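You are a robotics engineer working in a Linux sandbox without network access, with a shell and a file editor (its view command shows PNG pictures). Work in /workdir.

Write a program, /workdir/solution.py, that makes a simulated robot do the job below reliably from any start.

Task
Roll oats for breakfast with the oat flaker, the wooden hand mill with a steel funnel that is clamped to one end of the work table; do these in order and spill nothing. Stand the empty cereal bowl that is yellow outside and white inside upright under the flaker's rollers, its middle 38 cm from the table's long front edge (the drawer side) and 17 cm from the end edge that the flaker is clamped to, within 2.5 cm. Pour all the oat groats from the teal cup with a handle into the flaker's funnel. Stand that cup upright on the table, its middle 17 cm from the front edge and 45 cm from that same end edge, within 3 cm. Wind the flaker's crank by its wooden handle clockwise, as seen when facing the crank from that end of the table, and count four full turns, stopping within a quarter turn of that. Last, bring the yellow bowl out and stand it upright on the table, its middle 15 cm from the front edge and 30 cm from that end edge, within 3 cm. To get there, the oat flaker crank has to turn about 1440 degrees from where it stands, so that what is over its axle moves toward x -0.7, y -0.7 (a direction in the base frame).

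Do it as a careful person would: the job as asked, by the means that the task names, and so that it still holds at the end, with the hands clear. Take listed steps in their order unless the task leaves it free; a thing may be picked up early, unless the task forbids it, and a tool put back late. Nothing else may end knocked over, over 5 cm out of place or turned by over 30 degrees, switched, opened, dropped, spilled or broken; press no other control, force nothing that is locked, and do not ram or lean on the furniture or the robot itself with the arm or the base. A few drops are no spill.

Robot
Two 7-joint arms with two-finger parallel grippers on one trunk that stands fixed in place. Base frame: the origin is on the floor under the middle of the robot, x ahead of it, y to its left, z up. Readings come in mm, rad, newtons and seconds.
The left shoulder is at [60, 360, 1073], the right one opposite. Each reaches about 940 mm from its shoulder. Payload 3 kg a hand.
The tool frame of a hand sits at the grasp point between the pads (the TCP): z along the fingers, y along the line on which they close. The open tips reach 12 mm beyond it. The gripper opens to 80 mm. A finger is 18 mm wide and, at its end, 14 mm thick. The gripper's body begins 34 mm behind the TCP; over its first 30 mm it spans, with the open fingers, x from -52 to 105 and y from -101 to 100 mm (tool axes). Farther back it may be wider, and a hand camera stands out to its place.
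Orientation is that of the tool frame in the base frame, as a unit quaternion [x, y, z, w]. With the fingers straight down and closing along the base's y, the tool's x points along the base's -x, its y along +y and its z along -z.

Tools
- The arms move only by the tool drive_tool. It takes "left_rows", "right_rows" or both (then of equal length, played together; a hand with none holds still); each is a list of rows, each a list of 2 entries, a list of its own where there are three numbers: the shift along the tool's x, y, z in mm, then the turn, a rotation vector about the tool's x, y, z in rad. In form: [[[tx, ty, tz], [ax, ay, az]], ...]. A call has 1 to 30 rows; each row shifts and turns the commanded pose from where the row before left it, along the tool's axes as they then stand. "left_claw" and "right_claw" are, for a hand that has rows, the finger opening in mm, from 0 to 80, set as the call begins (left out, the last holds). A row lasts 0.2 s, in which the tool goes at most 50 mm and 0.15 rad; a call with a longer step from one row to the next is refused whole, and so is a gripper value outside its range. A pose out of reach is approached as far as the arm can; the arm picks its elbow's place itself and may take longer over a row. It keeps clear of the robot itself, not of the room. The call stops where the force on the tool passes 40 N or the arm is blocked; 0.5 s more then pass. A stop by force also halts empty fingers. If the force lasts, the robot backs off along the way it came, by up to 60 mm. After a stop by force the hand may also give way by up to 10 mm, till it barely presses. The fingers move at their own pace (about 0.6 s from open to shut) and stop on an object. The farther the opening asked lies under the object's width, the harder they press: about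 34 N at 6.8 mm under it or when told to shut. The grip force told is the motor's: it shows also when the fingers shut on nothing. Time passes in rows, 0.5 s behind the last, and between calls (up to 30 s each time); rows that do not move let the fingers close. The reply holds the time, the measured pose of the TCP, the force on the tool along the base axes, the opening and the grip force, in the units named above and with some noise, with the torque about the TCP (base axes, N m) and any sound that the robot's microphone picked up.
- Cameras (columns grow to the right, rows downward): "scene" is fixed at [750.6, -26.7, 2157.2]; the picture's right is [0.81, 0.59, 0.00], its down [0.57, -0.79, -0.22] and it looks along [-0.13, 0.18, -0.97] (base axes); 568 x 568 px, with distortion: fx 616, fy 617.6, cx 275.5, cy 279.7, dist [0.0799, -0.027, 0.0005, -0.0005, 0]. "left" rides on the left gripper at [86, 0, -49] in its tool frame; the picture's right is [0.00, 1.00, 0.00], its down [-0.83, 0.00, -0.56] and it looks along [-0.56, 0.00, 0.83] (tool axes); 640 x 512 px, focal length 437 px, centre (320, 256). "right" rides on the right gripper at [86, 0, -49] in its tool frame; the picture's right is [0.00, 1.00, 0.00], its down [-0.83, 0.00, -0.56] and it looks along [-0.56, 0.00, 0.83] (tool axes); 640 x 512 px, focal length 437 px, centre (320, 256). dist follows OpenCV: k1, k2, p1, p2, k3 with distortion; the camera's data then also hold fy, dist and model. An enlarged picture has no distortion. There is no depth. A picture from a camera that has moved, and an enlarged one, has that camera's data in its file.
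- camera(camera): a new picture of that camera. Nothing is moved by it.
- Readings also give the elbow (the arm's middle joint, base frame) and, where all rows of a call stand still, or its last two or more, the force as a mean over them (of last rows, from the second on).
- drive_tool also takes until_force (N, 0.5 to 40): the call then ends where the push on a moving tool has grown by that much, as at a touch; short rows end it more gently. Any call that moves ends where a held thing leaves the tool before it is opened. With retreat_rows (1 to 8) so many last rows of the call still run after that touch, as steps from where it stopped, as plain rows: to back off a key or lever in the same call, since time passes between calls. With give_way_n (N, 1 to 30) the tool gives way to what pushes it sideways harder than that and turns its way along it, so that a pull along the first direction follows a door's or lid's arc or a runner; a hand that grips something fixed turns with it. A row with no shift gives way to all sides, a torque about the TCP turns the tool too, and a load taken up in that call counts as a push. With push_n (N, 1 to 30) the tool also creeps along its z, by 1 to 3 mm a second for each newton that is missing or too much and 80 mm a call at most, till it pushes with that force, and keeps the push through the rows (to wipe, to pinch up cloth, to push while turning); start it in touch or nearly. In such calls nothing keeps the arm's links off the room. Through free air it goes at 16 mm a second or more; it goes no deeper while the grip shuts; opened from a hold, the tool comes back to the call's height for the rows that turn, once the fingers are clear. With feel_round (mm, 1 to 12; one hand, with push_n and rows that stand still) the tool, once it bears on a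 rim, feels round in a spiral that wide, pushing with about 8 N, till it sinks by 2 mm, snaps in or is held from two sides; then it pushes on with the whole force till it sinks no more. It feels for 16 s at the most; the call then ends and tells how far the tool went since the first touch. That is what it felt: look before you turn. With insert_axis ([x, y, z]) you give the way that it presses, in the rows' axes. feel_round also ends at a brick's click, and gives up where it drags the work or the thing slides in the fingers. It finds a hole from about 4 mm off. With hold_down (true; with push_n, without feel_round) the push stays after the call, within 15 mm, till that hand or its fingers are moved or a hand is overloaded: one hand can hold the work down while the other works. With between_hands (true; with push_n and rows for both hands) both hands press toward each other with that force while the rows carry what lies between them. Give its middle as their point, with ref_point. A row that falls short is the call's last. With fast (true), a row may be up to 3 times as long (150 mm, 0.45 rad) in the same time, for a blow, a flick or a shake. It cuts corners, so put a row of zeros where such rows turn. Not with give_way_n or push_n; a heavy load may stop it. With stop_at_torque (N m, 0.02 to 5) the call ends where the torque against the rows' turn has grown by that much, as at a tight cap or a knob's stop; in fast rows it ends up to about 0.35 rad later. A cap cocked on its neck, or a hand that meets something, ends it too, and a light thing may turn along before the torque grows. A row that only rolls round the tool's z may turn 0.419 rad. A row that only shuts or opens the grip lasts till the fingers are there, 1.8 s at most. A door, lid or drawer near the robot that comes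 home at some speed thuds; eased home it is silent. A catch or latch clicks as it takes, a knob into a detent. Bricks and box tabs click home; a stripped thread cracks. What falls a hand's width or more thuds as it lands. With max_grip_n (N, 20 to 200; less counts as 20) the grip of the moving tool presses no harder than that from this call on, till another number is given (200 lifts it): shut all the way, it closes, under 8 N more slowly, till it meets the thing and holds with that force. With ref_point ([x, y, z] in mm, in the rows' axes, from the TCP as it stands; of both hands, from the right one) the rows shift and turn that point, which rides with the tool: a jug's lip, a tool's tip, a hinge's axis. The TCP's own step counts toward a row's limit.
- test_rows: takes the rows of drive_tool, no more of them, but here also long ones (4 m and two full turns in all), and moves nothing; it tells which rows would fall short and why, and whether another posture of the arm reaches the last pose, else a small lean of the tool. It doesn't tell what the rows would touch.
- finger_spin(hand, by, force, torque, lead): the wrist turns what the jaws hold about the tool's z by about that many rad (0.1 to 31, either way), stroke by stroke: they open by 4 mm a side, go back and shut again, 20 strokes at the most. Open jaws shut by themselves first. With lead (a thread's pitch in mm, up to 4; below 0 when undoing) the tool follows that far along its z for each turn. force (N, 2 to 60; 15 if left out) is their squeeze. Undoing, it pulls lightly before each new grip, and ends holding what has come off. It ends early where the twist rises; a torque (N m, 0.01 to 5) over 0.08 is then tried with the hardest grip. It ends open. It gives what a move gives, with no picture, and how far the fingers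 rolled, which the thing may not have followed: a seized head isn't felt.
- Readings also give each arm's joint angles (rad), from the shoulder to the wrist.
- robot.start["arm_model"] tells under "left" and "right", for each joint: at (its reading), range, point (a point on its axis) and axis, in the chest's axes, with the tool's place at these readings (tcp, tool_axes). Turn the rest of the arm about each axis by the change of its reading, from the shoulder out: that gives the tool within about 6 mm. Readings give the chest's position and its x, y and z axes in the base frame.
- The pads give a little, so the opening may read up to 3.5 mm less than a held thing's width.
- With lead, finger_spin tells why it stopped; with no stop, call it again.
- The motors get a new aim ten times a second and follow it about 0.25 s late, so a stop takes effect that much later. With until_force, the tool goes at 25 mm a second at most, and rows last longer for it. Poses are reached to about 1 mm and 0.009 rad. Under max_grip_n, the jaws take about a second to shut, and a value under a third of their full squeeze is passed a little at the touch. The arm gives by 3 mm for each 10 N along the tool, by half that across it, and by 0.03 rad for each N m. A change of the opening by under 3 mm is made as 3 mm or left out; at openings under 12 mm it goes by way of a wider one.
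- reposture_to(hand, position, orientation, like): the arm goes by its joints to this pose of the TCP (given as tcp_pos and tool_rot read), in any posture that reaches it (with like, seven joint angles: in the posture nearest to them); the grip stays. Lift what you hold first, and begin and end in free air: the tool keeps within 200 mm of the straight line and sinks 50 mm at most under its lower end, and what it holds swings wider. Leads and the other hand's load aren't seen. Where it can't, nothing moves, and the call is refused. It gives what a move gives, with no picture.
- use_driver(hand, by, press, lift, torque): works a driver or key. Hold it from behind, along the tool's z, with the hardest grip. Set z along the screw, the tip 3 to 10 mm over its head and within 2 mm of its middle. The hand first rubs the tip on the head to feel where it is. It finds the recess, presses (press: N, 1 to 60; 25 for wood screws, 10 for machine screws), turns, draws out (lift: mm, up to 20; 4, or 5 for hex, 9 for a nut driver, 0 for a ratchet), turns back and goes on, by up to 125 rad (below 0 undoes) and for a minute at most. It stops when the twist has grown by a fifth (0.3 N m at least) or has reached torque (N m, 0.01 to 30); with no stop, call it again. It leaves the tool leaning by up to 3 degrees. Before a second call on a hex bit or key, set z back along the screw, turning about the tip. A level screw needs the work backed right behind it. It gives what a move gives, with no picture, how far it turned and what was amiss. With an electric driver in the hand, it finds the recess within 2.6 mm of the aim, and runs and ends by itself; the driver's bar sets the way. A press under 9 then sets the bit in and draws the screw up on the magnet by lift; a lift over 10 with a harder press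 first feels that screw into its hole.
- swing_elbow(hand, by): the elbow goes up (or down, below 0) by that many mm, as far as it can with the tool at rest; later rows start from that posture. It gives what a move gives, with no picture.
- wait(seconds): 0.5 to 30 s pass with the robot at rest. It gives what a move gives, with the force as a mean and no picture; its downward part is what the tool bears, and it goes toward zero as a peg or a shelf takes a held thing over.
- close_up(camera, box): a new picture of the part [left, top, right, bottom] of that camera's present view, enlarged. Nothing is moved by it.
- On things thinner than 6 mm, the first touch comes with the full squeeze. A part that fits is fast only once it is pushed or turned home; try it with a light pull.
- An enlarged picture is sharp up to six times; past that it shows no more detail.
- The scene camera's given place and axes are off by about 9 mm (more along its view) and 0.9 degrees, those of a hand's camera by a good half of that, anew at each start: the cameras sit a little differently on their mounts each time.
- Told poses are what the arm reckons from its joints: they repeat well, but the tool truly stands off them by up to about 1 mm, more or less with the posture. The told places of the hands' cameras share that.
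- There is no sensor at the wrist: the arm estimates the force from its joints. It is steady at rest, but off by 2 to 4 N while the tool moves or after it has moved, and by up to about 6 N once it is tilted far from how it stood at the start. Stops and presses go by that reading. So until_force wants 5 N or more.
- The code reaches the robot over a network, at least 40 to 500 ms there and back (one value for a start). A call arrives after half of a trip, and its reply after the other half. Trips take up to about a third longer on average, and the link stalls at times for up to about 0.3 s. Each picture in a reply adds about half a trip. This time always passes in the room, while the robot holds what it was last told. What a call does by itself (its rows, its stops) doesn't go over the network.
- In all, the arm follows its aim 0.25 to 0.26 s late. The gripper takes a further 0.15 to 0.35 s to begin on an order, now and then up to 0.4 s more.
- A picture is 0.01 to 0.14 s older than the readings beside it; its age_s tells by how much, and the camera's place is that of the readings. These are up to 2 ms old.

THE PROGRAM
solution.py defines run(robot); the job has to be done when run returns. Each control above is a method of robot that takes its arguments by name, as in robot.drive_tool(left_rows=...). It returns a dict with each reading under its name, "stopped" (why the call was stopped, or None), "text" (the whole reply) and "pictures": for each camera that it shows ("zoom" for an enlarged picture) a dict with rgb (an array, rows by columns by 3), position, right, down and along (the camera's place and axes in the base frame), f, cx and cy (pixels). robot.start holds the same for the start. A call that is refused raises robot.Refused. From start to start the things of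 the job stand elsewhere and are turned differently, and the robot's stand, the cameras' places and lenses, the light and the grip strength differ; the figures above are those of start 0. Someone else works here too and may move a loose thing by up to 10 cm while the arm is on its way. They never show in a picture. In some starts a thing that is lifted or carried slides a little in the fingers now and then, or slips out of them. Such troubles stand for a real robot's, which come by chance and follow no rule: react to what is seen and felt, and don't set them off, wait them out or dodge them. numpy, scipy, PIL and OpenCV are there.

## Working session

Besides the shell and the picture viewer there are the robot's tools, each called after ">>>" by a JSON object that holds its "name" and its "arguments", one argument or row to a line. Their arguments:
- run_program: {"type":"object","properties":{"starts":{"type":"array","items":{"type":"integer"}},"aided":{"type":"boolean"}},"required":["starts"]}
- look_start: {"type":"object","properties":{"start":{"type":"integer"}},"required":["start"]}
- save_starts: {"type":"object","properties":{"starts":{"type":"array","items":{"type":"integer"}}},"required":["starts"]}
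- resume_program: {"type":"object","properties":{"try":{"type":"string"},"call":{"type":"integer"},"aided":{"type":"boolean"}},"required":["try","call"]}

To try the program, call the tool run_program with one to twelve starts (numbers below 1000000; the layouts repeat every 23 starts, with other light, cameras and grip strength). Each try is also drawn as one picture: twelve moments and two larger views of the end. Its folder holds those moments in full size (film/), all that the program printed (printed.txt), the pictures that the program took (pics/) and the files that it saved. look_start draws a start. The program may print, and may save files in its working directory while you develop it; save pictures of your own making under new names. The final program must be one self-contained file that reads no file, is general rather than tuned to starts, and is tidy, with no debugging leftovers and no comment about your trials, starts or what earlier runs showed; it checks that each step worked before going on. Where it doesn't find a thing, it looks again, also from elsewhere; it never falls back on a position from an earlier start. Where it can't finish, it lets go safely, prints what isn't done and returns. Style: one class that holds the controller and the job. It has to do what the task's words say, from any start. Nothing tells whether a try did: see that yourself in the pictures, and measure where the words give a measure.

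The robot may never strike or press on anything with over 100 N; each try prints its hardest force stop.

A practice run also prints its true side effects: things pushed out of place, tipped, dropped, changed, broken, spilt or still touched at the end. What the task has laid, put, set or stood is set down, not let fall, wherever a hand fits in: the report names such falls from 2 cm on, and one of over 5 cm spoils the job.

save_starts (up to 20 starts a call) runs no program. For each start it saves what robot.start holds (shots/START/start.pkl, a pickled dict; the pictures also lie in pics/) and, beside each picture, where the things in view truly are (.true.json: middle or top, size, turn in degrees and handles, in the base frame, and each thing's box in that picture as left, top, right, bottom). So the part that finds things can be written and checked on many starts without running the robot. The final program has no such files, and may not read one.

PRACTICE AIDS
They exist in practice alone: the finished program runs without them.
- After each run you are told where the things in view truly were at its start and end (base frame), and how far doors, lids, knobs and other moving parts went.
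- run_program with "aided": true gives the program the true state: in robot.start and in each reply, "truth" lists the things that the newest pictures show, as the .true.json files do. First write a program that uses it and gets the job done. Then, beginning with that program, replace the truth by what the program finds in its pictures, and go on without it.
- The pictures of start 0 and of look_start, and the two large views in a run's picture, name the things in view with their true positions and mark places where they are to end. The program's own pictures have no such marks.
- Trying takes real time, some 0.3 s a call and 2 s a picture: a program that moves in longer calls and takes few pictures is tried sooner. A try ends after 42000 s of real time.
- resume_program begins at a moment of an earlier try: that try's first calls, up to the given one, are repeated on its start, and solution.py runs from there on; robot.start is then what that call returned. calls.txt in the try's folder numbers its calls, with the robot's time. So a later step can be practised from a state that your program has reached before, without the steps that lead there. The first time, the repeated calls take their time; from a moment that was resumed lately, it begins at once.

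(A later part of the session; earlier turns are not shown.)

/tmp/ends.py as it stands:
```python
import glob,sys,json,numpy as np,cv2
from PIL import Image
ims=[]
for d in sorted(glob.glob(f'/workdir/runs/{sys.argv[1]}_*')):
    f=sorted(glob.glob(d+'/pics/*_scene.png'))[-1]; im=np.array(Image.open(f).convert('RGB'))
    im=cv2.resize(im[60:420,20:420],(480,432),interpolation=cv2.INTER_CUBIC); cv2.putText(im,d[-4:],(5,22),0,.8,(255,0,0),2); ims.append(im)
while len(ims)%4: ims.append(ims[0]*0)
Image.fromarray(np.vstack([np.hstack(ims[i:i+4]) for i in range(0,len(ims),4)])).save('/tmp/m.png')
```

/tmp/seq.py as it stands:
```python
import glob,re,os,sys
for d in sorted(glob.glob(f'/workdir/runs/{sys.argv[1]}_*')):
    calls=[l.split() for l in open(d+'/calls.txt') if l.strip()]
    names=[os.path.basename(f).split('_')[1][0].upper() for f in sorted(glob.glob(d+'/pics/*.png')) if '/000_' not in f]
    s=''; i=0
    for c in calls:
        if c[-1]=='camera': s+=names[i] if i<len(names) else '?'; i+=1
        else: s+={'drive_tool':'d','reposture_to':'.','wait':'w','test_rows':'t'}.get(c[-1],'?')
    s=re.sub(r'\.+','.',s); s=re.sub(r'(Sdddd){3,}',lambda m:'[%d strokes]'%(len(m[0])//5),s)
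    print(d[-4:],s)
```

>>> {"name": "run_program", "arguments": {
  "starts": [3036,3037,3038,3039,3040,3041,3042,3043,3044,3045,3046,3047],
  "aided": false
}}

```text
start 3036: the program ran to its end; ended at 513 s after 254 calls; force stops 0; side effects: none; picture: runs/045_start3036/film.png
truly, at the start (base frame, mm): cereal bowl middle [597.0, 35.0, 930.0], turned 152.0 degrees; work table top [1365.0, -332.0, 900.0], turned -45.0 degrees; groat scoop middle [715.0, -176.0, 935.0], turned -135.0 degrees; oat flaker hopper middle [750.0, 283.0, 1171.0], turned -135.0 degrees; oat flaker crank middle [652.0, 379.0, 1014.0], turned to 0.0 degrees (shut 0.0, open 360.0)
truly, at the end (base frame, mm): cereal bowl middle [726.0, -46.0, 930.0], turned 162.0 degrees; work table top [1365.0, -332.0, 900.0], turned -45.0 degrees; groat scoop middle [856.0, -148.0, 935.0], turned 133.0 degrees; oat flaker hopper middle [750.0, 283.0, 1171.0], turned -135.0 degrees; oat flaker crank middle [653.0, 380.0, 1014.0], turned to 1441.1 degrees (shut 0.0, open 360.0)
truly, parts that move: oat flaker crank turns from 0 (shut) to 360 (open) degrees: 0 at the start, 0 to 1441.1 on the way, 1441.1 at the end; left work table drawer slides from 0 (shut) to 429 (open) mm: 0 at the start, 0 to 0 on the way, 0 at the end
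Done: the oats are rolled, and the cup and the bowl stand at their places.

start 3037: the program ran to its end; ended at 451 s after 232 calls; force stops 0; side effects: none; picture: runs/045_start3037/film.png
truly, at the start (base frame, mm): cereal bowl middle [422.0, -84.0, 930.0], turned 42.0 degrees; work table top [1188.0, -438.0, 900.0], turned -45.0 degrees; groat scoop middle [521.0, -164.0, 935.0], turned -135.0 degrees; oat flaker hopper middle [573.0, 177.0, 1171.0], turned -135.0 degrees; oat flaker crank middle [475.0, 273.0, 1014.0], turned to 0.0 degrees (shut 0.0, open 360.0)
truly, at the end (base frame, mm): cereal bowl middle [550.0, -155.0, 930.0], turned 47.0 degrees; groat scoop middle [677.0, -237.0, 935.0], turned -107.0 degrees; oat flaker hopper middle [573.0, 177.0, 1171.0], turned -135.0 degrees; oat flaker crank middle [476.0, 274.0, 1014.0], turned to 1441.0 degrees (shut 0.0, open 360.0)
truly, parts that move: oat flaker crank turns from 0 (shut) to 360 (open) degrees: 0 at the start, 0 to 1441 on the way, 1441 at the end; left work table drawer slides from 0 (shut) to 429 (open) mm: 0 at the start, 0 to 0 on the way, 0 at the end
Done: the oats are rolled, and the cup and the bowl stand at their places.

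start 3038: the program ran to its end; ended at 470 s after 231 calls; force stops 0; side effects: none; picture: runs/045_start3038/film.png
truly, at the start (base frame, mm): cereal bowl middle [491.0, 18.0, 930.0], turned 115.0 degrees; work table top [1259.0, -438.0, 900.0], turned -45.0 degrees; groat scoop middle [674.0, -358.0, 935.0], turned -135.0 degrees; oat flaker hopper middle [643.0, 177.0, 1171.0], turned -135.0 degrees; oat flaker crank middle [546.0, 273.0, 1014.0], turned to 0.0 degrees (shut 0.0, open 360.0)
truly, at the end (base frame, mm): cereal bowl middle [618.0, -152.0, 930.0], turned 98.0 degrees; groat scoop middle [748.0, -239.0, 935.0], turned -127.0 degrees; oat flaker hopper middle [643.0, 177.0, 1171.0], turned -135.0 degrees; oat flaker crank middle [546.0, 273.0, 1014.0], turned to 1440.4 degrees (shut 0.0, open 360.0)
truly, parts that move: oat flaker crank turns from 0 (shut) to 360 (open) degrees: 0 at the start, 0 to 1440.4 on the way, 1440.4 at the end; left work table drawer slides from 0 (shut) to 429 (open) mm: 0 at the start, 0 to 0 on the way, 0 at the end
Done: the oats are rolled, and the cup and the bowl stand at their places.

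start 3039: the program ran to its end; ended at 501 s after 235 calls; force stops 0; side effects: none; picture: runs/045_start3039/film.png
truly, at the start (base frame, mm): cereal bowl middle [415.0, -46.0, 930.0], turned -126.0 degrees; groat scoop middle [473.0, -222.0, 935.0], turned -135.0 degrees; oat flaker hopper middle [573.0, 106.0, 1171.0], turned -135.0 degrees; oat flaker crank middle [475.0, 202.0, 1014.0], turned to 0.0 degrees (shut 0.0, open 360.0)
truly, at the end (base frame, mm): cereal bowl middle [551.0, -224.0, 930.0], turned -148.0 degrees; work table top [1188.0, -509.0, 900.0], turned -45.0 degrees; groat scoop middle [682.0, -312.0, 935.0], turned -146.0 degrees; oat flaker hopper middle [573.0, 106.0, 1171.0], turned -135.0 degrees; oat flaker crank middle [476.0, 204.0, 1014.0], turned to 1441.7 degrees (shut 0.0, open 360.0)
truly, parts that move: oat flaker crank turns from 0 (shut) to 360 (open) degrees: 0 at the start, 0 to 1441.7 on the way, 1441.7 at the end; left work table drawer slides from 0 (shut) to 429 (open) mm: 0 at the start, 0 to 0 on the way, 0 at the end
Done: the oats are rolled, and the cup and the bowl stand at their places.

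start 3040: the program ran to its end; ended at 645 s after 282 calls; force stops 0; side effects: none; picture: runs/045_start3040/film.png
truly, at the start (base frame, mm): cereal bowl middle [680.0, -88.0, 930.0], turned 132.0 degrees; work table top [1400.0, -509.0, 900.0], turned -45.0 degrees; groat scoop middle [845.0, -359.0, 935.0], turned -135.0 degrees; oat flaker hopper middle [785.0, 106.0, 1171.0], turned -135.0 degrees; oat flaker crank middle [687.0, 202.0, 1014.0], turned to 0.0 degrees (shut 0.0, open 360.0)
truly, at the end (base frame, mm): cereal bowl middle [766.0, -227.0, 930.0], turned 99.0 degrees; groat scoop middle [900.0, -317.0, 935.0], turned 175.0 degrees; oat flaker hopper middle [785.0, 106.0, 1171.0], turned -135.0 degrees; oat flaker crank middle [688.0, 203.0, 1014.0], turned to 1440.9 degrees (shut 0.0, open 360.0)
truly, parts that move: oat flaker crank turns from 0 (shut) to 360 (open) degrees: 0 at the start, 0 to 1440.9 on the way, 1440.9 at the end; left work table drawer slides from 0 (shut) to 429 (open) mm: 0 at the start, 0 to 0 on the way, 0 at the end
Done: the oats are rolled, and the cup and the bowl stand at their places.

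start 3041: the program ran to its end; ended at 450 s after 234 calls; force stops 0; side effects: none; picture: runs/045_start3041/film.png
truly, at the start (base frame, mm): cereal bowl middle [515.0, -126.0, 930.0], turned -24.0 degrees; groat scoop middle [685.0, -322.0, 935.0], turned -135.0 degrees; oat flaker hopper middle [573.0, 106.0, 1171.0], turned -135.0 degrees; oat flaker crank middle [475.0, 202.0, 1014.0], turned to 0.0 degrees (shut 0.0, open 360.0)
truly, at the end (base frame, mm): cereal bowl middle [552.0, -226.0, 930.0], turned -45.0 degrees; work table top [1188.0, -509.0, 900.0], turned -45.0 degrees; groat scoop middle [684.0, -307.0, 935.0], turned -124.0 degrees; oat flaker hopper middle [573.0, 106.0, 1171.0], turned -135.0 degrees; oat flaker crank middle [476.0, 203.0, 1014.0], turned to 1441.1 degrees (shut 0.0, open 360.0)
truly, parts that move: oat flaker crank turns from 0 (shut) to 360 (open) degrees: 0 at the start, 0 to 1441.1 on the way, 1441.1 at the end; left work table drawer slides from 0 (shut) to 429 (open) mm: 0 at the start, 0 to 0 on the way, 0 at the end; door lever turns from 0 (shut) to 40 (open) degrees: -0 at the start, -0 to -0 on the way, -0 at the end
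Done: the oats are rolled, and the cup and the bowl stand at their places.

start 3042: the program ran to its end; ended at 474 s after 235 calls; force stops 0; side effects: none; picture: runs/045_start3042/film.png
truly, at the start (base frame, mm): cereal bowl middle [631.0, -146.0, 930.0], turned -45.0 degrees; work table top [1329.0, -509.0, 900.0], turned -45.0 degrees; groat scoop middle [763.0, -307.0, 935.0], turned -135.0 degrees; oat flaker hopper middle [714.0, 106.0, 1171.0], turned -135.0 degrees; oat flaker crank middle [616.0, 202.0, 1014.0], turned to 0.0 degrees (shut 0.0, open 360.0)
truly, at the end (base frame, mm): cereal bowl middle [692.0, -220.0, 930.0], turned -44.0 degrees; groat scoop middle [824.0, -310.0, 935.0], turned -147.0 degrees; oat flaker hopper middle [714.0, 106.0, 1171.0], turned -135.0 degrees; oat flaker crank middle [615.0, 201.0, 1014.0], turned to 1438.5 degrees (shut 0.0, open 360.0)
truly, parts that move: oat flaker crank turns from 0 (shut) to 360 (open) degrees: 0 at the start, 0 to 1438.5 on the way, 1438.5 at the end; left work table drawer slides from 0 (shut) to 429 (open) mm: 0 at the start, 0 to 0 on the way, 0 at the end
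Done: the oats are rolled, and the cup and the bowl stand at their places.

start 3043: the program ran to its end; ended at 451 s after 231 calls; force stops 0; side effects: none; picture: runs/045_start3043/film.png
truly, at the start (base frame, mm): cereal bowl middle [535.0, -119.0, 930.0], turned 131.0 degrees; work table top [1188.0, -438.0, 900.0], turned -45.0 degrees; groat scoop middle [771.0, -329.0, 935.0], turned -135.0 degrees; oat flaker hopper middle [573.0, 177.0, 1171.0], turned -135.0 degrees; oat flaker crank middle [475.0, 273.0, 1014.0], turned to 0.0 degrees (shut 0.0, open 360.0)
truly, at the end (base frame, mm): cereal bowl middle [551.0, -155.0, 930.0], turned 99.0 degrees; work table top [1188.0, -438.0, 900.0], turned -45.0 degrees; groat scoop middle [676.0, -237.0, 935.0], turned -107.0 degrees; oat flaker hopper middle [573.0, 177.0, 1171.0], turned -135.0 degrees; oat flaker crank middle [476.0, 274.0, 1014.0], turned to 1441.1 degrees (shut 0.0, open 360.0)
truly, parts that move: oat flaker crank turns from 0 (shut) to 360 (open) degrees: 0 at the start, 0 to 1441.1 on the way, 1441.1 at the end; left work table drawer slides from 0 (shut) to 429 (open) mm: 0 at the start, 0 to 0 on the way, 0 at the end
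Done: the oats are rolled, and the cup and the bowl stand at their places.

start 3044: the program ran to its end; ended at 438 s after 232 calls; force stops 0; side effects: none; picture: runs/045_start3044/film.png
truly, at the start (base frame, mm): cereal bowl middle [433.0, -36.0, 930.0], turned -60.0 degrees; work table top [1188.0, -438.0, 900.0], turned -45.0 degrees; groat scoop middle [586.0, -131.0, 935.0], turned -135.0 degrees; oat flaker hopper middle [573.0, 177.0, 1171.0], turned -135.0 degrees; oat flaker crank middle [475.0, 273.0, 1014.0], turned to 0.0 degrees (shut 0.0, open 360.0)
truly, at the end (base frame, mm): cereal bowl middle [546.0, -150.0, 930.0], turned -83.0 degrees; groat scoop middle [675.0, -234.0, 935.0], turned -107.0 degrees; oat flaker hopper middle [573.0, 177.0, 1171.0], turned -135.0 degrees; oat flaker crank middle [476.0, 274.0, 1014.0], turned to 1440.9 degrees (shut 0.0, open 360.0)
truly, parts that move: oat flaker crank turns from 0 (shut) to 360 (open) degrees: 0 at the start, 0 to 1440.9 on the way, 1440.9 at the end; left work table drawer slides from 0 (shut) to 429 (open) mm: 0 at the start, 0 to 0 on the way, 0 at the end
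Done: the oats are rolled, and the cup and the bowl stand at their places.

start 3045: the program ran to its end; ended at 522 s after 249 calls; force stops 0; side effects: none; picture: runs/045_start3045/film.png
truly, at the start (base frame, mm): cereal bowl middle [377.0, -23.0, 930.0], turned -135.0 degrees; groat scoop middle [587.0, -70.0, 935.0], turned -135.0 degrees; oat flaker hopper middle [573.0, 177.0, 1171.0], turned -135.0 degrees; oat flaker crank middle [475.0, 273.0, 1014.0], turned to 0.0 degrees (shut 0.0, open 360.0)
truly, at the end (base frame, mm): cereal bowl middle [548.0, -155.0, 930.0], turned -159.0 degrees; groat scoop middle [677.0, -236.0, 935.0], turned -106.0 degrees; oat flaker hopper middle [573.0, 177.0, 1171.0], turned -135.0 degrees; oat flaker crank middle [476.0, 274.0, 1014.0], turned to 1440.9 degrees (shut 0.0, open 360.0)
truly, parts that move: oat flaker crank turns from 0 (shut) to 360 (open) degrees: 0 at the start, 0 to 1440.9 on the way, 1440.9 at the end; left work table drawer slides from 0 (shut) to 429 (open) mm: 0 at the start, 0 to 0 on the way, 0 at the end
Done: the oats are rolled, and the cup and the bowl stand at their places.

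start 3046: the program ran to its end; ended at 622 s after 292 calls; force stops 0; side effects: none; picture: runs/045_start3046/film.png
truly, at the start (base frame, mm): cereal bowl middle [610.0, -143.0, 930.0], turned -58.0 degrees; work table top [1400.0, -509.0, 900.0], turned -45.0 degrees; groat scoop middle [956.0, -377.0, 935.0], turned -135.0 degrees; oat flaker hopper middle [785.0, 106.0, 1171.0], turned -135.0 degrees; oat flaker crank middle [687.0, 202.0, 1014.0], turned to 0.0 degrees (shut 0.0, open 360.0)
truly, at the end (base frame, mm): cereal bowl middle [766.0, -228.0, 930.0], turned -90.0 degrees; groat scoop middle [899.0, -320.0, 935.0], turned 176.0 degrees; oat flaker hopper middle [785.0, 106.0, 1171.0], turned -135.0 degrees; oat flaker crank middle [687.0, 202.0, 1014.0], turned to 1439.6 degrees (shut 0.0, open 360.0)
truly, parts that move: oat flaker crank turns from 0 (shut) to 360 (open) degrees: 0 at the start, 0 to 1439.6 on the way, 1439.6 at the end; left work table drawer slides from 0 (shut) to 429 (open) mm: 0 at the start, 0 to 0 on the way, 0 at the end
Done: the oats are rolled, and the cup and the bowl stand at their places.

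start 3047: the program ran to its end; ended at 565 s after 249 calls; force stops 0; side effects: none; picture: runs/045_start3047/film.png
truly, at the start (base frame, mm): cereal bowl middle [505.0, -85.0, 930.0], turned 26.0 degrees; work table top [1259.0, -509.0, 900.0], turned -45.0 degrees; groat scoop middle [751.0, -162.0, 935.0], turned -135.0 degrees; oat flaker hopper middle [643.0, 106.0, 1171.0], turned -135.0 degrees; oat flaker crank middle [546.0, 202.0, 1014.0], turned to 0.0 degrees (shut 0.0, open 360.0)
truly, at the end (base frame, mm): cereal bowl middle [622.0, -226.0, 930.0], turned -8.0 degrees; work table top [1259.0, -509.0, 900.0], turned -45.0 degrees; groat scoop middle [753.0, -317.0, 935.0], turned 177.0 degrees; oat flaker hopper middle [643.0, 106.0, 1171.0], turned -135.0 degrees; oat flaker crank middle [546.0, 202.0, 1014.0], turned to 1440.1 degrees (shut 0.0, open 360.0)
truly, parts that move: oat flaker crank turns from 0 (shut) to 360 (open) degrees: 0 at the start, 0 to 1440.1 on the way, 1440.1 at the end; left work table drawer slides from 0 (shut) to 429 (open) mm: 0 at the start, 0 to 0 on the way, 0 at the end
Done: the oats are rolled, and the cup and the bowl stand at their places.
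```

```bash
cd /workdir && cmp solution.py /tmp/solution_v25.py && echo same; cat /tmp/meas.py; python /tmp/meas.py <<'E'
3036 750 283 726 -46 856 -148 133
3037 573 177 550 -155 677 -237 -107
3038 643 177 618 -152 748 -239 -127
3039 573 106 551 -224 682 -312 -146
3040 785 106 766 -227 900 -317 175
3041 573 106 552 -226 684 -307 -124
3042 714 106 692 -220 824 -310 -147
3043 573 177 551 -155 676 -237 -107
3044 573 177 546 -150 675 -234 -107
3045 573 177 548 -155 677 -236 -106
3046 785 106 766 -228 899 -320 176
3047 643 106 622 -226 753 -317 177
E
python /tmp/seq.py 045; for d in runs/045_*; do echo $d; cat $d/printed.txt; done; python /tmp/ends.py 045
```

```text
same
import numpy as np,sys
u=np.array([1,-1])/2**.5; v=np.array([1,1])/2**.5
for line in sys.stdin:
    s,hx,hy,bx,by,cx,cy,yaw=map(float,line.split())
    O=np.array([hx,hy])-80*u-400*v; f=lambda p:np.array([(p-O)@u,(p-O)@v])
    b=f(np.array([bx,by])); c=f(np.array([cx,cy])); a=np.radians(yaw+225); ax=c-23.5*np.array([np.cos(a),np.sin(a)])
    print(int(s),'bowl off %.0f'%np.hypot(*(b-[300,150])),'cup outline-middle off %.0f'%np.hypot(*(c-[450,170])),'cup axis off %.0f'%np.hypot(*(ax-[450,170])))
3036 bowl off 4 cup outline-middle off 10 cup axis off 14
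3037 bowl off 2 cup outline-middle off 11 cup axis off 12
3038 bowl off 5 cup outline-middle off 10 cup axis off 13
3039 bowl off 2 cup outline-middle off 12 cup axis off 12
3040 bowl off 2 cup outline-middle off 16 cup axis off 8
3041 bowl off 0 cup outline-middle off 16 cup axis off 8
3042 bowl off 6 cup outline-middle off 14 cup axis off 10
3043 bowl off 1 cup outline-middle off 11 cup axis off 13
3044 bowl off 8 cup outline-middle off 14 cup axis off 10
3045 bowl off 4 cup outline-middle off 12 cup axis off 11
3046 bowl off 3 cup outline-middle off 15 cup axis off 8
3047 bowl off 0 cup outline-middle off 11 cup axis off 13
3036 dRdRRdLdLL.L.S.R.L.Sd.RdRdddddddR.SSd.RdRdddddddR.Sd.LdLddLdLdddLtdddwdLddddddL.S.L.Sd.d[24 strokes]ddd.L.SSd.RdRddddddddR.SSS
3037 dRdRRdLdLL.L.S.R.L.Sd.RdRdddddddR.SSd.RdRddRdRdddRtdddwdRddddddR.S.L.Sd.d[24 strokes]ddd.L.SSd.RdRdddddddR.SSS
3038 dRdRRdLdLL.L.S.R.L.Sd.RdRddddddddR.SSd.RdRddRdRdddRtdddwdRddddddR.S.L.Sd.d[24 strokes]ddd.L.SSd.RdRdddddddR.SSS
3039 dRdRRdLdLL.L.S.R.L.Sd.RdRdddddddR.SSd.RdRddRdRdddRtdddwdRddddddR.S.L.SdSd.d[24 strokes]ddd.L.SSd.RdRdddddddR.SSS
3040 dRdRRdLdLL.L.S.R.L.Sd.Rd.Sd.RdRdddddddR.SSd.RdRdddddddR.Sd.LdLddLdLdddLtdddwdLddddddL.Sd.RdRdddddddR.S.L.Sd.d[24 strokes]ddd.L.SSd.RdRddddddddR.SSS
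3041 dRdRRdLdLL.L.S.R.L.Sd.RdRdddddddR.SSd.RdRddRdRdddRtdddwdRddddddR.S.L.SdSd.d[24 strokes]ddd.L.SSd.RdRdddddddR.SSS
3042 dRdRRdLdLL.L.S.R.L.Sd.RdRdddddddR.SSd.RdRddRdRdddRtdddwdRddddddR.S.L.Sd.d[24 strokes]ddd.L.SSd.RdRdddddddddR.SSS
3043 dRdRRdLdLL.L.S.R.L.Sd.RdRdddddddR.SSd.RdRddRdRdddRtdddwdRddddddR.S.L.Sd.d[24 strokes]ddd.L.SSd.RdRdddddddR.SSS
3044 dRdRRdLdLL.L.S.R.L.Sd.RdRdddddddR.SSd.RdRddRdRdddRtdddwdRddddddR.S.L.Sd.d[24 strokes]ddd.L.SSd.RdRdddddddR.SSS
3045 dRdRRdLdLL.L.S.R.L.Sd.RdRdddddddR.SSd.RdRddRdRdddRtdddwdRddddddR.S.L.Sd.d[21 strokes]dd.L.Sd.d[3 strokes]ddd.L.SSd.RdRddddddddR.SSS
3046 dRdRRdLdLL.L.S.R.L.Sd.RdRdddddddR.SSd.RdRdddddddR.Sd.LdLddLdLdddLtdddwdLddddddL.Sd.RdRdddddddddR.Sd.RdRdddddddR.S.L.Sd.d[24 strokes]ddd.L.SSd.RdRdddddddR.SSS
3047 dRdRRdLdLL.L.S.R.L.Sd.RdRdddddddR.SSd.RdRdddddddR.Sd.RdRddRdRdddRtdddwdRddddddR.S.L.Sd.d[24 strokes]ddd.L.SSd.RdRdddddddR.SSS
runs/045_start3036
Done: the oats are rolled, and the cup and the bowl stand at their places.
runs/045_start3037
Done: the oats are rolled, and the cup and the bowl stand at their places.
runs/045_start3038
Done: the oats are rolled, and the cup and the bowl stand at their places.
runs/045_start3039
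Done: the oats are rolled, and the cup and the bowl stand at their places.
runs/045_start3040
Done: the oats are rolled, and the cup and the bowl stand at their places.
runs/045_start3041
Done: the oats are rolled, and the cup and the bowl stand at their places.
runs/045_start3042
Done: the oats are rolled, and the cup and the bowl stand at their places.
runs/045_start3043
Done: the oats are rolled, and the cup and the bowl stand at their places.
runs/045_start3044
Done: the oats are rolled, and the cup and the bowl stand at their places.
runs/045_start3045
Done: the oats are rolled, and the cup and the bowl stand at their places.
runs/045_start3046
Done: the oats are rolled, and the cup and the bowl stand at their places.
runs/045_start3047
Done: the oats are rolled, and the cup and the bowl stand at their places.
```

View /tmp/m.png

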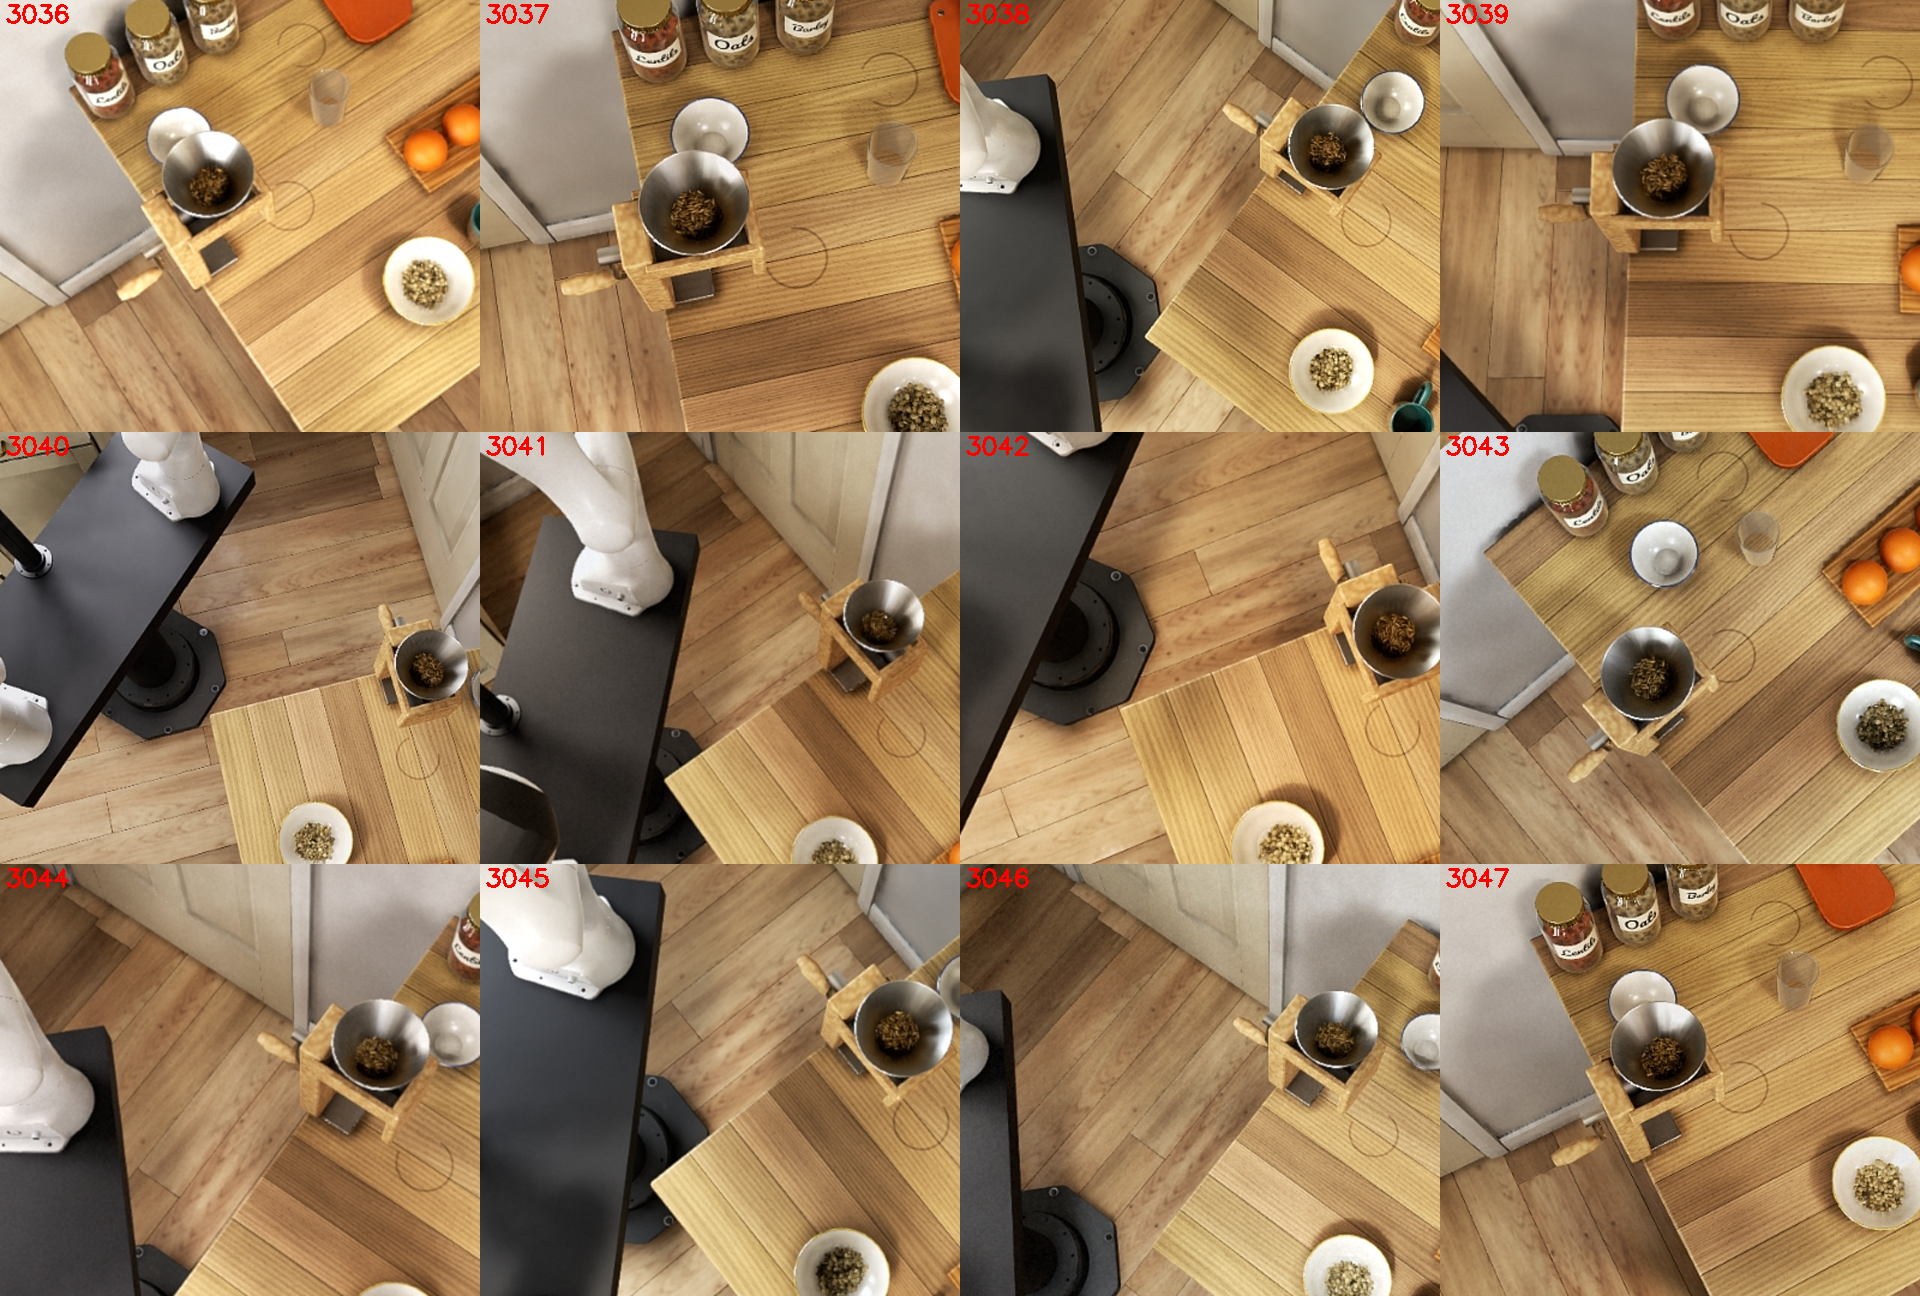

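```bash
cd /workdir && cat /tmp/sheet.py; echo; sed -n '185,225p' runs/045_start3045/calls.txt | cut -c1-220; echo ------; sed -n '125,200p' runs/045_start3046/calls.txt | cut -c1-160; ls runs/045_start3045/pics | grep png | tr '\n' ' '; echo; ls runs/045_start3046/pics | grep png | tr '\n' ' '
```

```text
import sys,glob,os,re,numpy as np,cv2
from PIL import Image
d,a,b=sys.argv[1],int(sys.argv[2]),int(sys.argv[3]); out=sys.argv[4]
fs=sorted(f for f in glob.glob(d+'/pics/*.png') if not f.split('/')[-1].startswith('000'))[a:b]
ims=[]
for f in fs:
    im=np.array(Image.open(f).convert('RGB')); im=cv2.resize(im,(480,420),interpolation=cv2.INTER_AREA)
    cv2.putText(im,os.path.basename(f)[:-4],(5,22),0,.8,(255,0,0),2); ims.append(im)
while len(ims)%4: ims.append(ims[0]*0)
Image.fromarray(np.vstack([np.hstack(ims[i:i+4]) for i in range(0,len(ims),4)])).save(out)

185 398.1 s drive_tool
186 400.3 s drive_tool
187 402.8 s drive_tool
188 405.1 s drive_tool
189 406.7 s drive_tool
190 408.6 s drive_tool
191 409.9 s reposture_to
192 411.6 s reposture_to
193 414.0 s reposture_to
194 416.6 s reposture_to
195 418.3 s reposture_to
196 419.8 s reposture_to
197 420.0 s camera
198 422.5 s reposture_to
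199 424.3 s reposture_to
200 426.2 s reposture_to
201 426.4 s camera
202 431.3 s drive_tool
203 433.9 s reposture_to
204 435.7 s reposture_to
205 437.8 s drive_tool
206 438.2 s camera
207 439.9 s drive_tool
208 442.0 s drive_tool
209 444.6 s drive_tool
210 446.8 s drive_tool
211 447.1 s camera
212 449.8 s drive_tool
213 451.8 s drive_tool
214 454.3 s drive_tool
215 456.6 s drive_tool
216 456.9 s camera
217 459.8 s drive_tool
218 461.7 s drive_tool
219 464.3 s drive_tool
220 466.6 s drive_tool
221 467.6 s drive_tool
222 469.1 s drive_tool
223 471.1 s drive_tool
224 472.7 s reposture_to
225 475.1 s reposture_to
------
125 280.4 s drive_tool
126 281.9 s drive_tool
127 283.8 s drive_tool
128 287.5 s drive_tool
129 289.2 s drive_tool
130 291.3 s drive_tool
131 291.5 s camera
132 293.6 s reposture_to
133 295.5 s reposture_to
134 295.7 s camera
135 300.6 s reposture_to
136 300.8 s camera
137 304.2 s reposture_to
138 304.4 s camera
139 310.9 s drive_tool
140 312.1 s reposture_to
141 314.3 s reposture_to
142 316.4 s reposture_to
143 318.6 s drive_tool
144 319.6 s camera
145 321.4 s drive_tool
146 323.6 s drive_tool
147 326.1 s drive_tool
148 328.4 s drive_tool
149 329.3 s camera
150 331.8 s drive_tool
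151 333.7 s drive_tool
152 336.2 s drive_tool
153 339.4 s drive_tool
154 340.4 s camera
155 342.9 s drive_tool
156 344.9 s drive_tool
157 347.5 s drive_tool
158 349.8 s drive_tool
159 350.9 s camera
160 353.4 s drive_tool
161 355.3 s drive_tool
162 357.8 s drive_tool
163 360.0 s drive_tool
164 360.9 s camera
165 363.5 s drive_tool
166 365.4 s drive_tool
167 367.9 s drive_tool
168 370.2 s drive_tool
169 371.2 s camera
170 373.7 s drive_tool
171 375.6 s drive_tool
172 378.2 s drive_tool
173 380.5 s drive_tool
174 381.5 s camera
175 384.0 s drive_tool
176 385.9 s drive_tool
177 388.4 s drive_tool
178 390.2 s drive_tool
179 391.2 s camera
180 393.7 s drive_tool
181 396.4 s drive_tool
182 398.9 s drive_tool
183 402.0 s drive_tool
184 403.0 s camera
185 405.5 s drive_tool
186 407.5 s drive_tool
187 410.0 s drive_tool
188 412.3 s drive_tool
189 413.3 s camera
190 415.2 s drive_tool
191 417.1 s drive_tool
192 419.6 s drive_tool
193 421.9 s drive_tool
194 422.9 s camera
195 425.4 s drive_tool
196 427.5 s drive_tool
197 430.1 s drive_tool
198 432.4 s drive_tool
199 433.4 s camera
200 435.9 s drive_tool
000_left.png 000_right.png 000_scene.png 002_right.png 004_right.png 005_right.png 008_left.png 010_left.png 011_left.png 017_left.png 020_scene.png 022_right.png 026_left.png 028_scene.png 033_right.png 036_right.png 047_right.png 051_scene.png 052_scene.png 057_right.png 060_right.png 064_right.png 066_right.png 072_right.png 081_right.png 090_right.png 094_scene.png 096_left.png 098_scene.png 105_scene.png 110_scene.png 115_scene.png 120_scene.png 125_scene.png 130_scene.png 135_scene.png 140_scene.png 145_scene.png 150_scene.png 155_scene.png 160_scene.png 165_scene.png 170_scene.png 175_scene.png 180_scene.png 185_scene.png 190_scene.png 195_scene.png 200_scene.png 205_scene.png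 219_left.png 223_scene.png 228_scene.png 233_scene.png 238_scene.png 249_left.png 251_scene.png 252_scene.png 256_right.png 258_right.png 268_right.png 270_scene.png 271_scene.png 272_scene.png 
000_left.png 000_right.png 000_scene.png 002_right.png 004_right.png 005_right.png 008_left.png 010_left.png 011_left.png 021_left.png 024_scene.png 026_right.png 031_left.png 033_scene.png 039_right.png 041_right.png 052_right.png 056_scene.png 057_scene.png 064_right.png 066_right.png 077_right.png 079_scene.png 087_left.png 089_left.png 092_left.png 095_left.png 100_left.png 108_left.png 117_left.png 122_scene.png 126_right.png 129_right.png 140_right.png 145_scene.png 149_right.png 151_right.png 160_right.png 164_scene.png 166_left.png 168_scene.png 174_scene.png 179_scene.png 184_scene.png 189_scene.png 194_scene.png 199_scene.png 204_scene.png 209_scene.png 214_scene.png 219_scene.png 224_scene.png 229_scene.png 234_scene.png 239_scene.png 244_scene.png 249_scene.png 254_scene.png 259_scene.png 264_scene.png 269_scene.png 274_scene.png 279_scene.png 284_scene.png 289_scene.png 300_left.png 302_scene.png 303_scene.png 307_right.png 309_right.png 318_right.png 321_scene.png 322_scene.png 323_scene.png 
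```

```bash
cd /workdir && grep -n "def " solution.py | sed -n 1,200p
```

```text
93:def shift(offset):
100:def turn(axis, angle=1.0):
107:def aim(place, z, x):
117:def apply(pose, points):
124:def level(angle):
129:def heading(vector):
133:def wrap(angle):
137:def apart(kind, pose, other):
143:def upright(pose):
148:def lying(place, facing, side):
154:def stands(pose):
158:def steps_between(starts, ends, step, swing):
172:def grid(reach, step, dimensions=2):
178:def share(scores, least):
183:def smooth_round(scores):
188:def spots_at(kind, place):
196:def lifting_way(low, high):
205:def distances(points, boxes, cylinders=()):
218:def thing_balls(kind):
231:    def __init__(self, robot):
252:    def arm_model(told):
264:    def forward(self, hand, joints):
276:    def track(self, hand, joints, targets, rounds, damping=1e-5):
292:    def body(self, hand, joints, opening=80.0, load=None):
310:    def obstacles(self, hand, ignore=()):
332:    def clearance(self, hand, joints, obstacles, opening=80.0, load=None):
346:    def strain(self, hand, joints, gap):
357:    def shoulder(self, hand):
360:    def crank_point(self, angle):
367:    def plans_here(self, hand, **notes):
371:    def plans_from(self, hand, options, opening=80.0, ignore=()):
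399:    def extend(self, plans, name, options, opening=80.0, carried=None, ignore=(), keep=60):
440:    def grips(kind, to_tilt=False):
459:    def plan_approach(self, hand, kind, options, keep):
466:    def plan_pick(self, hand, kind, to_pour=False):
472:    def plan_carry(self, plans, kind, spots):
474:        def ways(plan):
497:    def over_funnel(self, facing, grip):
502:    def pouring_pose(self, facing, lip, gap, tilt):
509:    def plan_raise(self, plans):
511:        def ways(plan):
519:    def plan_tip(self, plans, tilt=POUR_TILT):
521:        def ways(plan):
534:    def pouring_spots(self):
545:    def free_spots(self, kind, cost=0.0, shun=()):
551:    def best_plan(self, planner):
560:    def crank_pose(self, angle, roll, slant):
565:    def crank_stroke(self, start, end, roll, slant):
569:    def stroke_ends(self, goal):
573:    def plan_crank(self, hand, goal):
579:    def plan_strokes(self, plans, goal, keep=30):
582:        def ways(plan):
596:    def plan_leave(self, hand):
598:        def ways(plan):
608:    def read_pose(self, hand):
614:    def pose(self, hand):
617:    def commanded(self, hand):
620:    def joints(self, hand):
623:    def width(self, hand):
626:    def rows(self, hand, way, step, swing):
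635:    def move(self, hand, way, step=30.0, swing=0.1, give=5.0, **options):
649:    def set_fingers(self, hand, opening):
654:    def follows(self, hand, way):
659:    def link_costs(self, hand, ends, starts, goals):
672:    def route(self, hand, goal):
698:    def travel(self, hand, goal):
714:    def reposture(self, hand, joints):
726:    def ease_off(self, hand):
740:    def rest(self, *hands):
753:    def view(self, name, picture=None):
776:    def balance(self, views):
783:    def eye(self, view):
787:    def owner_pose(self, view, owner):
793:    def pixels(self, view, points):
800:    def sample(self, view, layer, points):
808:    def contrast(self, view, layer, points, across, full):
813:    def pad_edges(self, view):
822:    def table_edges(self, view):
832:    def funnel_edges():
838:    def hub_edges():
843:    def find_pads(self, hand):
862:    def find_funnel(self, view, near, reach):
879:    def aim_by_funnel(self, view):
885:    def edges_show(self, views, poses, width):
893:    def find_heading(self, views):
908:    def sight_edges(self, view, owner, layer, edges, reach):
924:    def adjust(self, views):
927:        def misses(values, sights):
963:    def faces(self, view, point, normal):
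968:    def find_crank(self, view):
982:    def rim_score(self, view, kind, poses, width):
994:    def search(self, view, kind, near, reach, least):
1006:    def handle_heading(self, view, cup):
1014:    def cup_outline(self, view, cup):
1030:    def find_fallen(self, view):
1032:        def fit(pose, offsets, width, full):
1047:    def rim_steps(self):
1055:    def slide(self, before):
1064:    def groats_in(self, view, cup):
1073:    def look_at(self, hand, target, distance, slopes, headings=range(0, 360, 45)):
1086:    def glances(self, target):
1094:    def look_at_crank(self):
1102:    def shun(self, views):
1108:    def survey(self):
1125:    def survey_from_near(self, views):
1143:    def locate(self):
1155:    def find_things(self):
1165:    def sight(self, view, kind, near, reach, least=0.6, may_lie=False):
1185:    def grasp(self, hand, kind):
1190:    def holds(self, hand, kind):
1193:    def empty(self, hand, kind):
1197:    def withdraw(self, hand, kind):
1206:    def take(self, plan, kind):
1232:    def lift(self):
1240:    def set_down(self, spots):
1252:    def carry(self, plan):
1260:    def lower(self, spot):
1271:    def transfer(self, kind, spots):
1278:    def off_place(self, kind, place):
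1281:    def stand(self, kind, place, within=10.0):
1297:    def stand_bowl_under(self):
1302:    def pour(self):
1329:    def sits_well(self, seat):
1333:    def bring_up(self, seat, ends):
1339:    def tip_out(self, seat):
1353:    def tip(self, plan, tilt):
1357:        def tilted(start, end):
1373:    def see_crank(self):
1385:    def bowl_stays(self):
1390:    def wind(self):
1411:    def strokes(self, hand, hold, goal):
1424:    def stroke(self, hand, way):
1436:    def bring_out(self):
1441:    def let_go(self):
1458:    def run(self):
1477:def run(robot):
```

```bash
cd /workdir && sed -n 1278,1476p solution.py; python - <<'E'
import numpy as np,cv2
from PIL import Image
fs=[('3045',n) for n in ['200_scene','205_scene','219_left','223_scene']]+[('3046',n) for n in ['122_scene','126_right','129_right','140_right','145_scene','149_right','160_right','164_scene']]
ims=[]
for s,n in fs:
    im=np.array(Image.open(f'runs/045_start{s}/pics/{n}.png').convert('RGB')); im=cv2.resize(im,(480,420),interpolation=cv2.INTER_AREA)
    cv2.putText(im,s+' '+n,(5,22),0,.8,(255,0,0),2); ims.append(im)
Image.fromarray(np.vstack([np.hstack(ims[i:i+4]) for i in range(0,12,4)])).save('/tmp/odd.png')
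E
```

```text
    def off_place(self, kind, place):
        return norm(apply(self.things[kind], CUP_MIDDLE * (kind == "cup")) - place)

    def stand(self, kind, place, within=10.0):
        """See to it that a thing stands at a place. What is in the way is moved aside, and what
        no hand can bring there at once goes by way of a free spot."""
        other = "cup" if kind == "bowl" else "bowl"
        for attempt in range(ATTEMPTS + 1):
            self.locate()
            if self.off_place(kind, place) < (within if attempt < 2 else 1.5 * within):
                return
            if attempt < ATTEMPTS and not self.transfer(kind, spots_at(kind, place)):
                here = self.things[kind][:3, 3]
                near = min(self.off_place(other, here), self.off_place(other, place)) < 170
                if not (near and self.transfer(other, self.free_spots(other, shun=[(here, 170), (place, 170)]))
                        or self.transfer(kind, self.free_spots(kind, shun=[(here, 50)]))):
                    break
        raise RuntimeError(f"the {kind} could not be brought to its place")

    def stand_bowl_under(self):
        self.stand("bowl", BOWL_UNDER_ROLLERS, within=6.5)

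    # ---- Pouring ----

    def pour(self):
        """Empty the cup into the funnel and stand it down again. If it cannot well be poured
        from where it stands, it is first stood where it can."""
        ends = spots_at("cup", CUP_PLACE) + self.free_spots("cup", cost=1.5)
        spots = []
        for attempt in range(ATTEMPTS):
            self.stand_bowl_under()
            plan = self.best_plan(lambda hand: self.plan_carry(
                self.plan_tip(self.plan_raise(self.plan_pick(hand, "cup", True))), "cup", ends))
            if plan is None or (plan["cost"] > EASY + 1 and attempt < 4):
                cup, spots = self.things["cup"], spots or self.pouring_spots()
                if all(apart("cup", cup, spot) > 20 for _, spot in spots) and self.transfer("cup", spots):
                    continue
                if plan is None and self.transfer("cup", self.free_spots("cup", shun=[(cup[:3, 3], 50)])):
                    continue
            if plan is None:
                break
            if not self.take(plan, "cup"):
                continue
            seat = self.rim_steps()
            if self.lift():
                emptied = self.bring_up(seat, ends) and self.tip_out(seat)
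                self.set_down(ends if emptied else spots or self.pouring_spots())
                if emptied:
                    return
        raise RuntimeError("the cup could not be emptied into the funnel")

    def sits_well(self, seat):
        """Whether the cup is still in the fingers, and about as it sat when it was grasped."""
        return self.holds(self.held[0], "cup") and self.slide(seat) < MOST_SLIDE

    def bring_up(self, seat, ends):
        """Raise the held cup over the funnel, to where it can be tipped. Returns whether it is there."""
        hand, _, grip = self.held
        plans = self.plan_carry(self.plan_tip(self.plan_raise(self.plans_here(hand, grip=grip))), "cup", ends)
        return bool(plans) and self.sits_well(seat) and self.move(hand, plans[0]["raise"], step=8, swing=0.05)

    def tip_out(self, seat):
        """Tip the cup over the funnel; while single groats still show in it, tip it again and further.
        Returns whether it is empty."""
        hand, _, grip = self.held
        left = 1.0
        for tilt in POUR_TILT + np.array([0, 12, 0]) * DEG:
            if left < 0.001 or not self.sits_well(seat):
                break
            plans = self.plan_tip(self.plans_here(hand, grip=grip), tilt)
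            plan = next((plan for plan in plans if self.follows(hand, plan["tip"])), None)
            if plan:
                left = min(left, self.tip(plan, tilt))
        return left < 0.04

    def tip(self, plan, tilt):
        """Tip the cup as planned, look into it and right it. Returns the share of groats that showed."""
        hand, _, grip = self.held

        def tilted(start, end):
            return [self.pouring_pose(*plan["lip"], part) @ inv(grip)
                    for part in np.linspace(start, end, int(abs(end - start) / (5 * DEG)) + 2)]

        if not (self.move(hand, tilted(0, 70 * DEG), step=12) and
                self.move(hand, tilted(70 * DEG, tilt), swing=0.03)):
            self.move(hand, [plan["upright"]], step=12, swing=0.08)
            return 1.0
        self.state.update(self.robot.wait(seconds=2))
        self.move(hand, tilted(tilt, 80 * DEG))
        left = self.groats_in(self.view(hand), self.pose(hand) @ grip) if self.holds(hand, "cup") else 1.0
        self.move(hand, tilted(80 * DEG, 0) + [plan["upright"]])
        return left

    # ---- Winding ----

    def see_crank(self):
        """Look how the crank stands, counting whole turns as they are known."""
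        for _ in range(4):
            self.rest()
            for view in self.look_at_crank():
                angle, score = self.find_crank(view)
                if score > 0.5:
                    self.crank_angle = angle
                    return
                self.shun([view])
        raise RuntimeError("the crank is not to be seen")

    def bowl_stays(self):
        """Look whether the bowl, as far as it shows, is still under the rollers."""
        self.sight(self.view("scene"), "bowl", self.things["bowl"], 120)
        return self.off_place("bowl", BOWL_UNDER_ROLLERS) < 10

    def wind(self):
        """Wind the crank by its turns, taking the handle anew for each stroke."""
        self.see_crank()
        goal = self.crank_angle + CRANK_TURNS * 2 * np.pi
        for _ in range(2 * ATTEMPTS):
            self.stand_bowl_under()
            plan = self.best_plan(lambda hand: self.plan_crank(hand, goal))
            if plan is None:
                break
            hand = plan["hand"]
            self.set_fingers(hand, OPENING["crank"])
            if not self.travel(hand, plan["first"]):
                continue
            if self.move(hand, plan["approach"], step=15, give=7):
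                self.strokes(hand, plan["holds"][0], goal)
            self.withdraw(hand, "crank")
            self.see_crank()
            if self.crank_angle > goal - 25 * DEG:
                return
        raise RuntimeError("the crank could not be wound all the way")

    def strokes(self, hand, hold, goal):
        """Wind on towards the goal for as long as this hand can and the bowl stays under the rollers.
        Then roll the open fingers round the handle till there is room behind them."""
        while self.crank_angle < goal - 10 * DEG:
            plans = self.plan_strokes(self.plans_here(hand, holds=[hold]), goal)
            if not plans or not self.bowl_stays():
                break
            hold = plans[0]["holds"][1]
            if not self.stroke(hand, self.crank_stroke(*self.stroke_ends(goal)[:2], *hold)):
                return
        for plan in self.plan_leave(hand)[:1]:
            self.move(hand, plan["leave"][:1], step=15, swing=0.14, give=7)

    def stroke(self, hand, way):
        """Take the handle, wind it along the way and let go. Returns whether all went well."""
        if not (self.move(hand, way[:1], step=15, swing=0.14, give=7) and self.grasp(hand, "crank")):
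            return False
        wound = self.move(hand, way[1:], swing=0.14, give=9) and self.holds(hand, "crank")
        _, aside, up = apply(self.pose(hand), 4 * UP) - self.flaker - CRANK_CENTRE
        self.crank_angle += wrap(np.arctan2(aside, -up) - self.crank_angle)
        self.set_fingers(hand, OPENING["crank"])
        return wound

    # ---- The job ----

    def bring_out(self):
        """Stand the bowl at its last place, and see that the cup still stands at its own."""
        for kind, place in (("cup", CUP_PLACE), ("bowl", BOWL_PLACE)) * 2:
            self.stand(kind, place)

    def let_go(self):
        """Stand down what is still held, on a free spot or else straight below, and draw back."""
        if self.held:
            hand, kind, grip = self.held
            plans = self.plan_carry(self.plans_here(hand, grip=grip), kind, self.free_spots(kind))
            if not (plans and self.carry(plans[0])):
                thing = self.pose(hand) @ grip
                if self.empty(hand, kind):
                    self.withdraw(hand, kind)
                elif min(thing[:2, 3]) > 30 and thing[2, 3] < 120:
                    self.lower(upright(thing))
        if not self.held:
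            for hand in HANDS:
                if self.holds(hand, "crank"):
                    self.withdraw(hand, "crank")
            self.rest()

    def run(self):
        """Do the steps in their order; where one cannot be done, let go and say what is left."""
        steps = [("finding the table and the flaker", self.survey),
                 ("standing the bowl under the rollers", self.stand_bowl_under),
                 ("pouring the groats into the funnel", self.pour),
                 ("standing the cup at its place", lambda: self.stand("cup", CUP_PLACE)),
                 ("winding the crank", self.wind),
                 ("bringing the bowl out", self.bring_out)]
        for index, (_, step) in enumerate(steps):
            try:
                step()
            except (RuntimeError, self.robot.Refused) as trouble:
                print(f"Stopped: {trouble}. Not done: {'; '.join(name for name, _ in steps[index:])}.")
                with suppress(RuntimeError, self.robot.Refused):
                    self.let_go()
                return
        print("Done: the oats are rolled, and the cup and the bowl stand at their places.")
```

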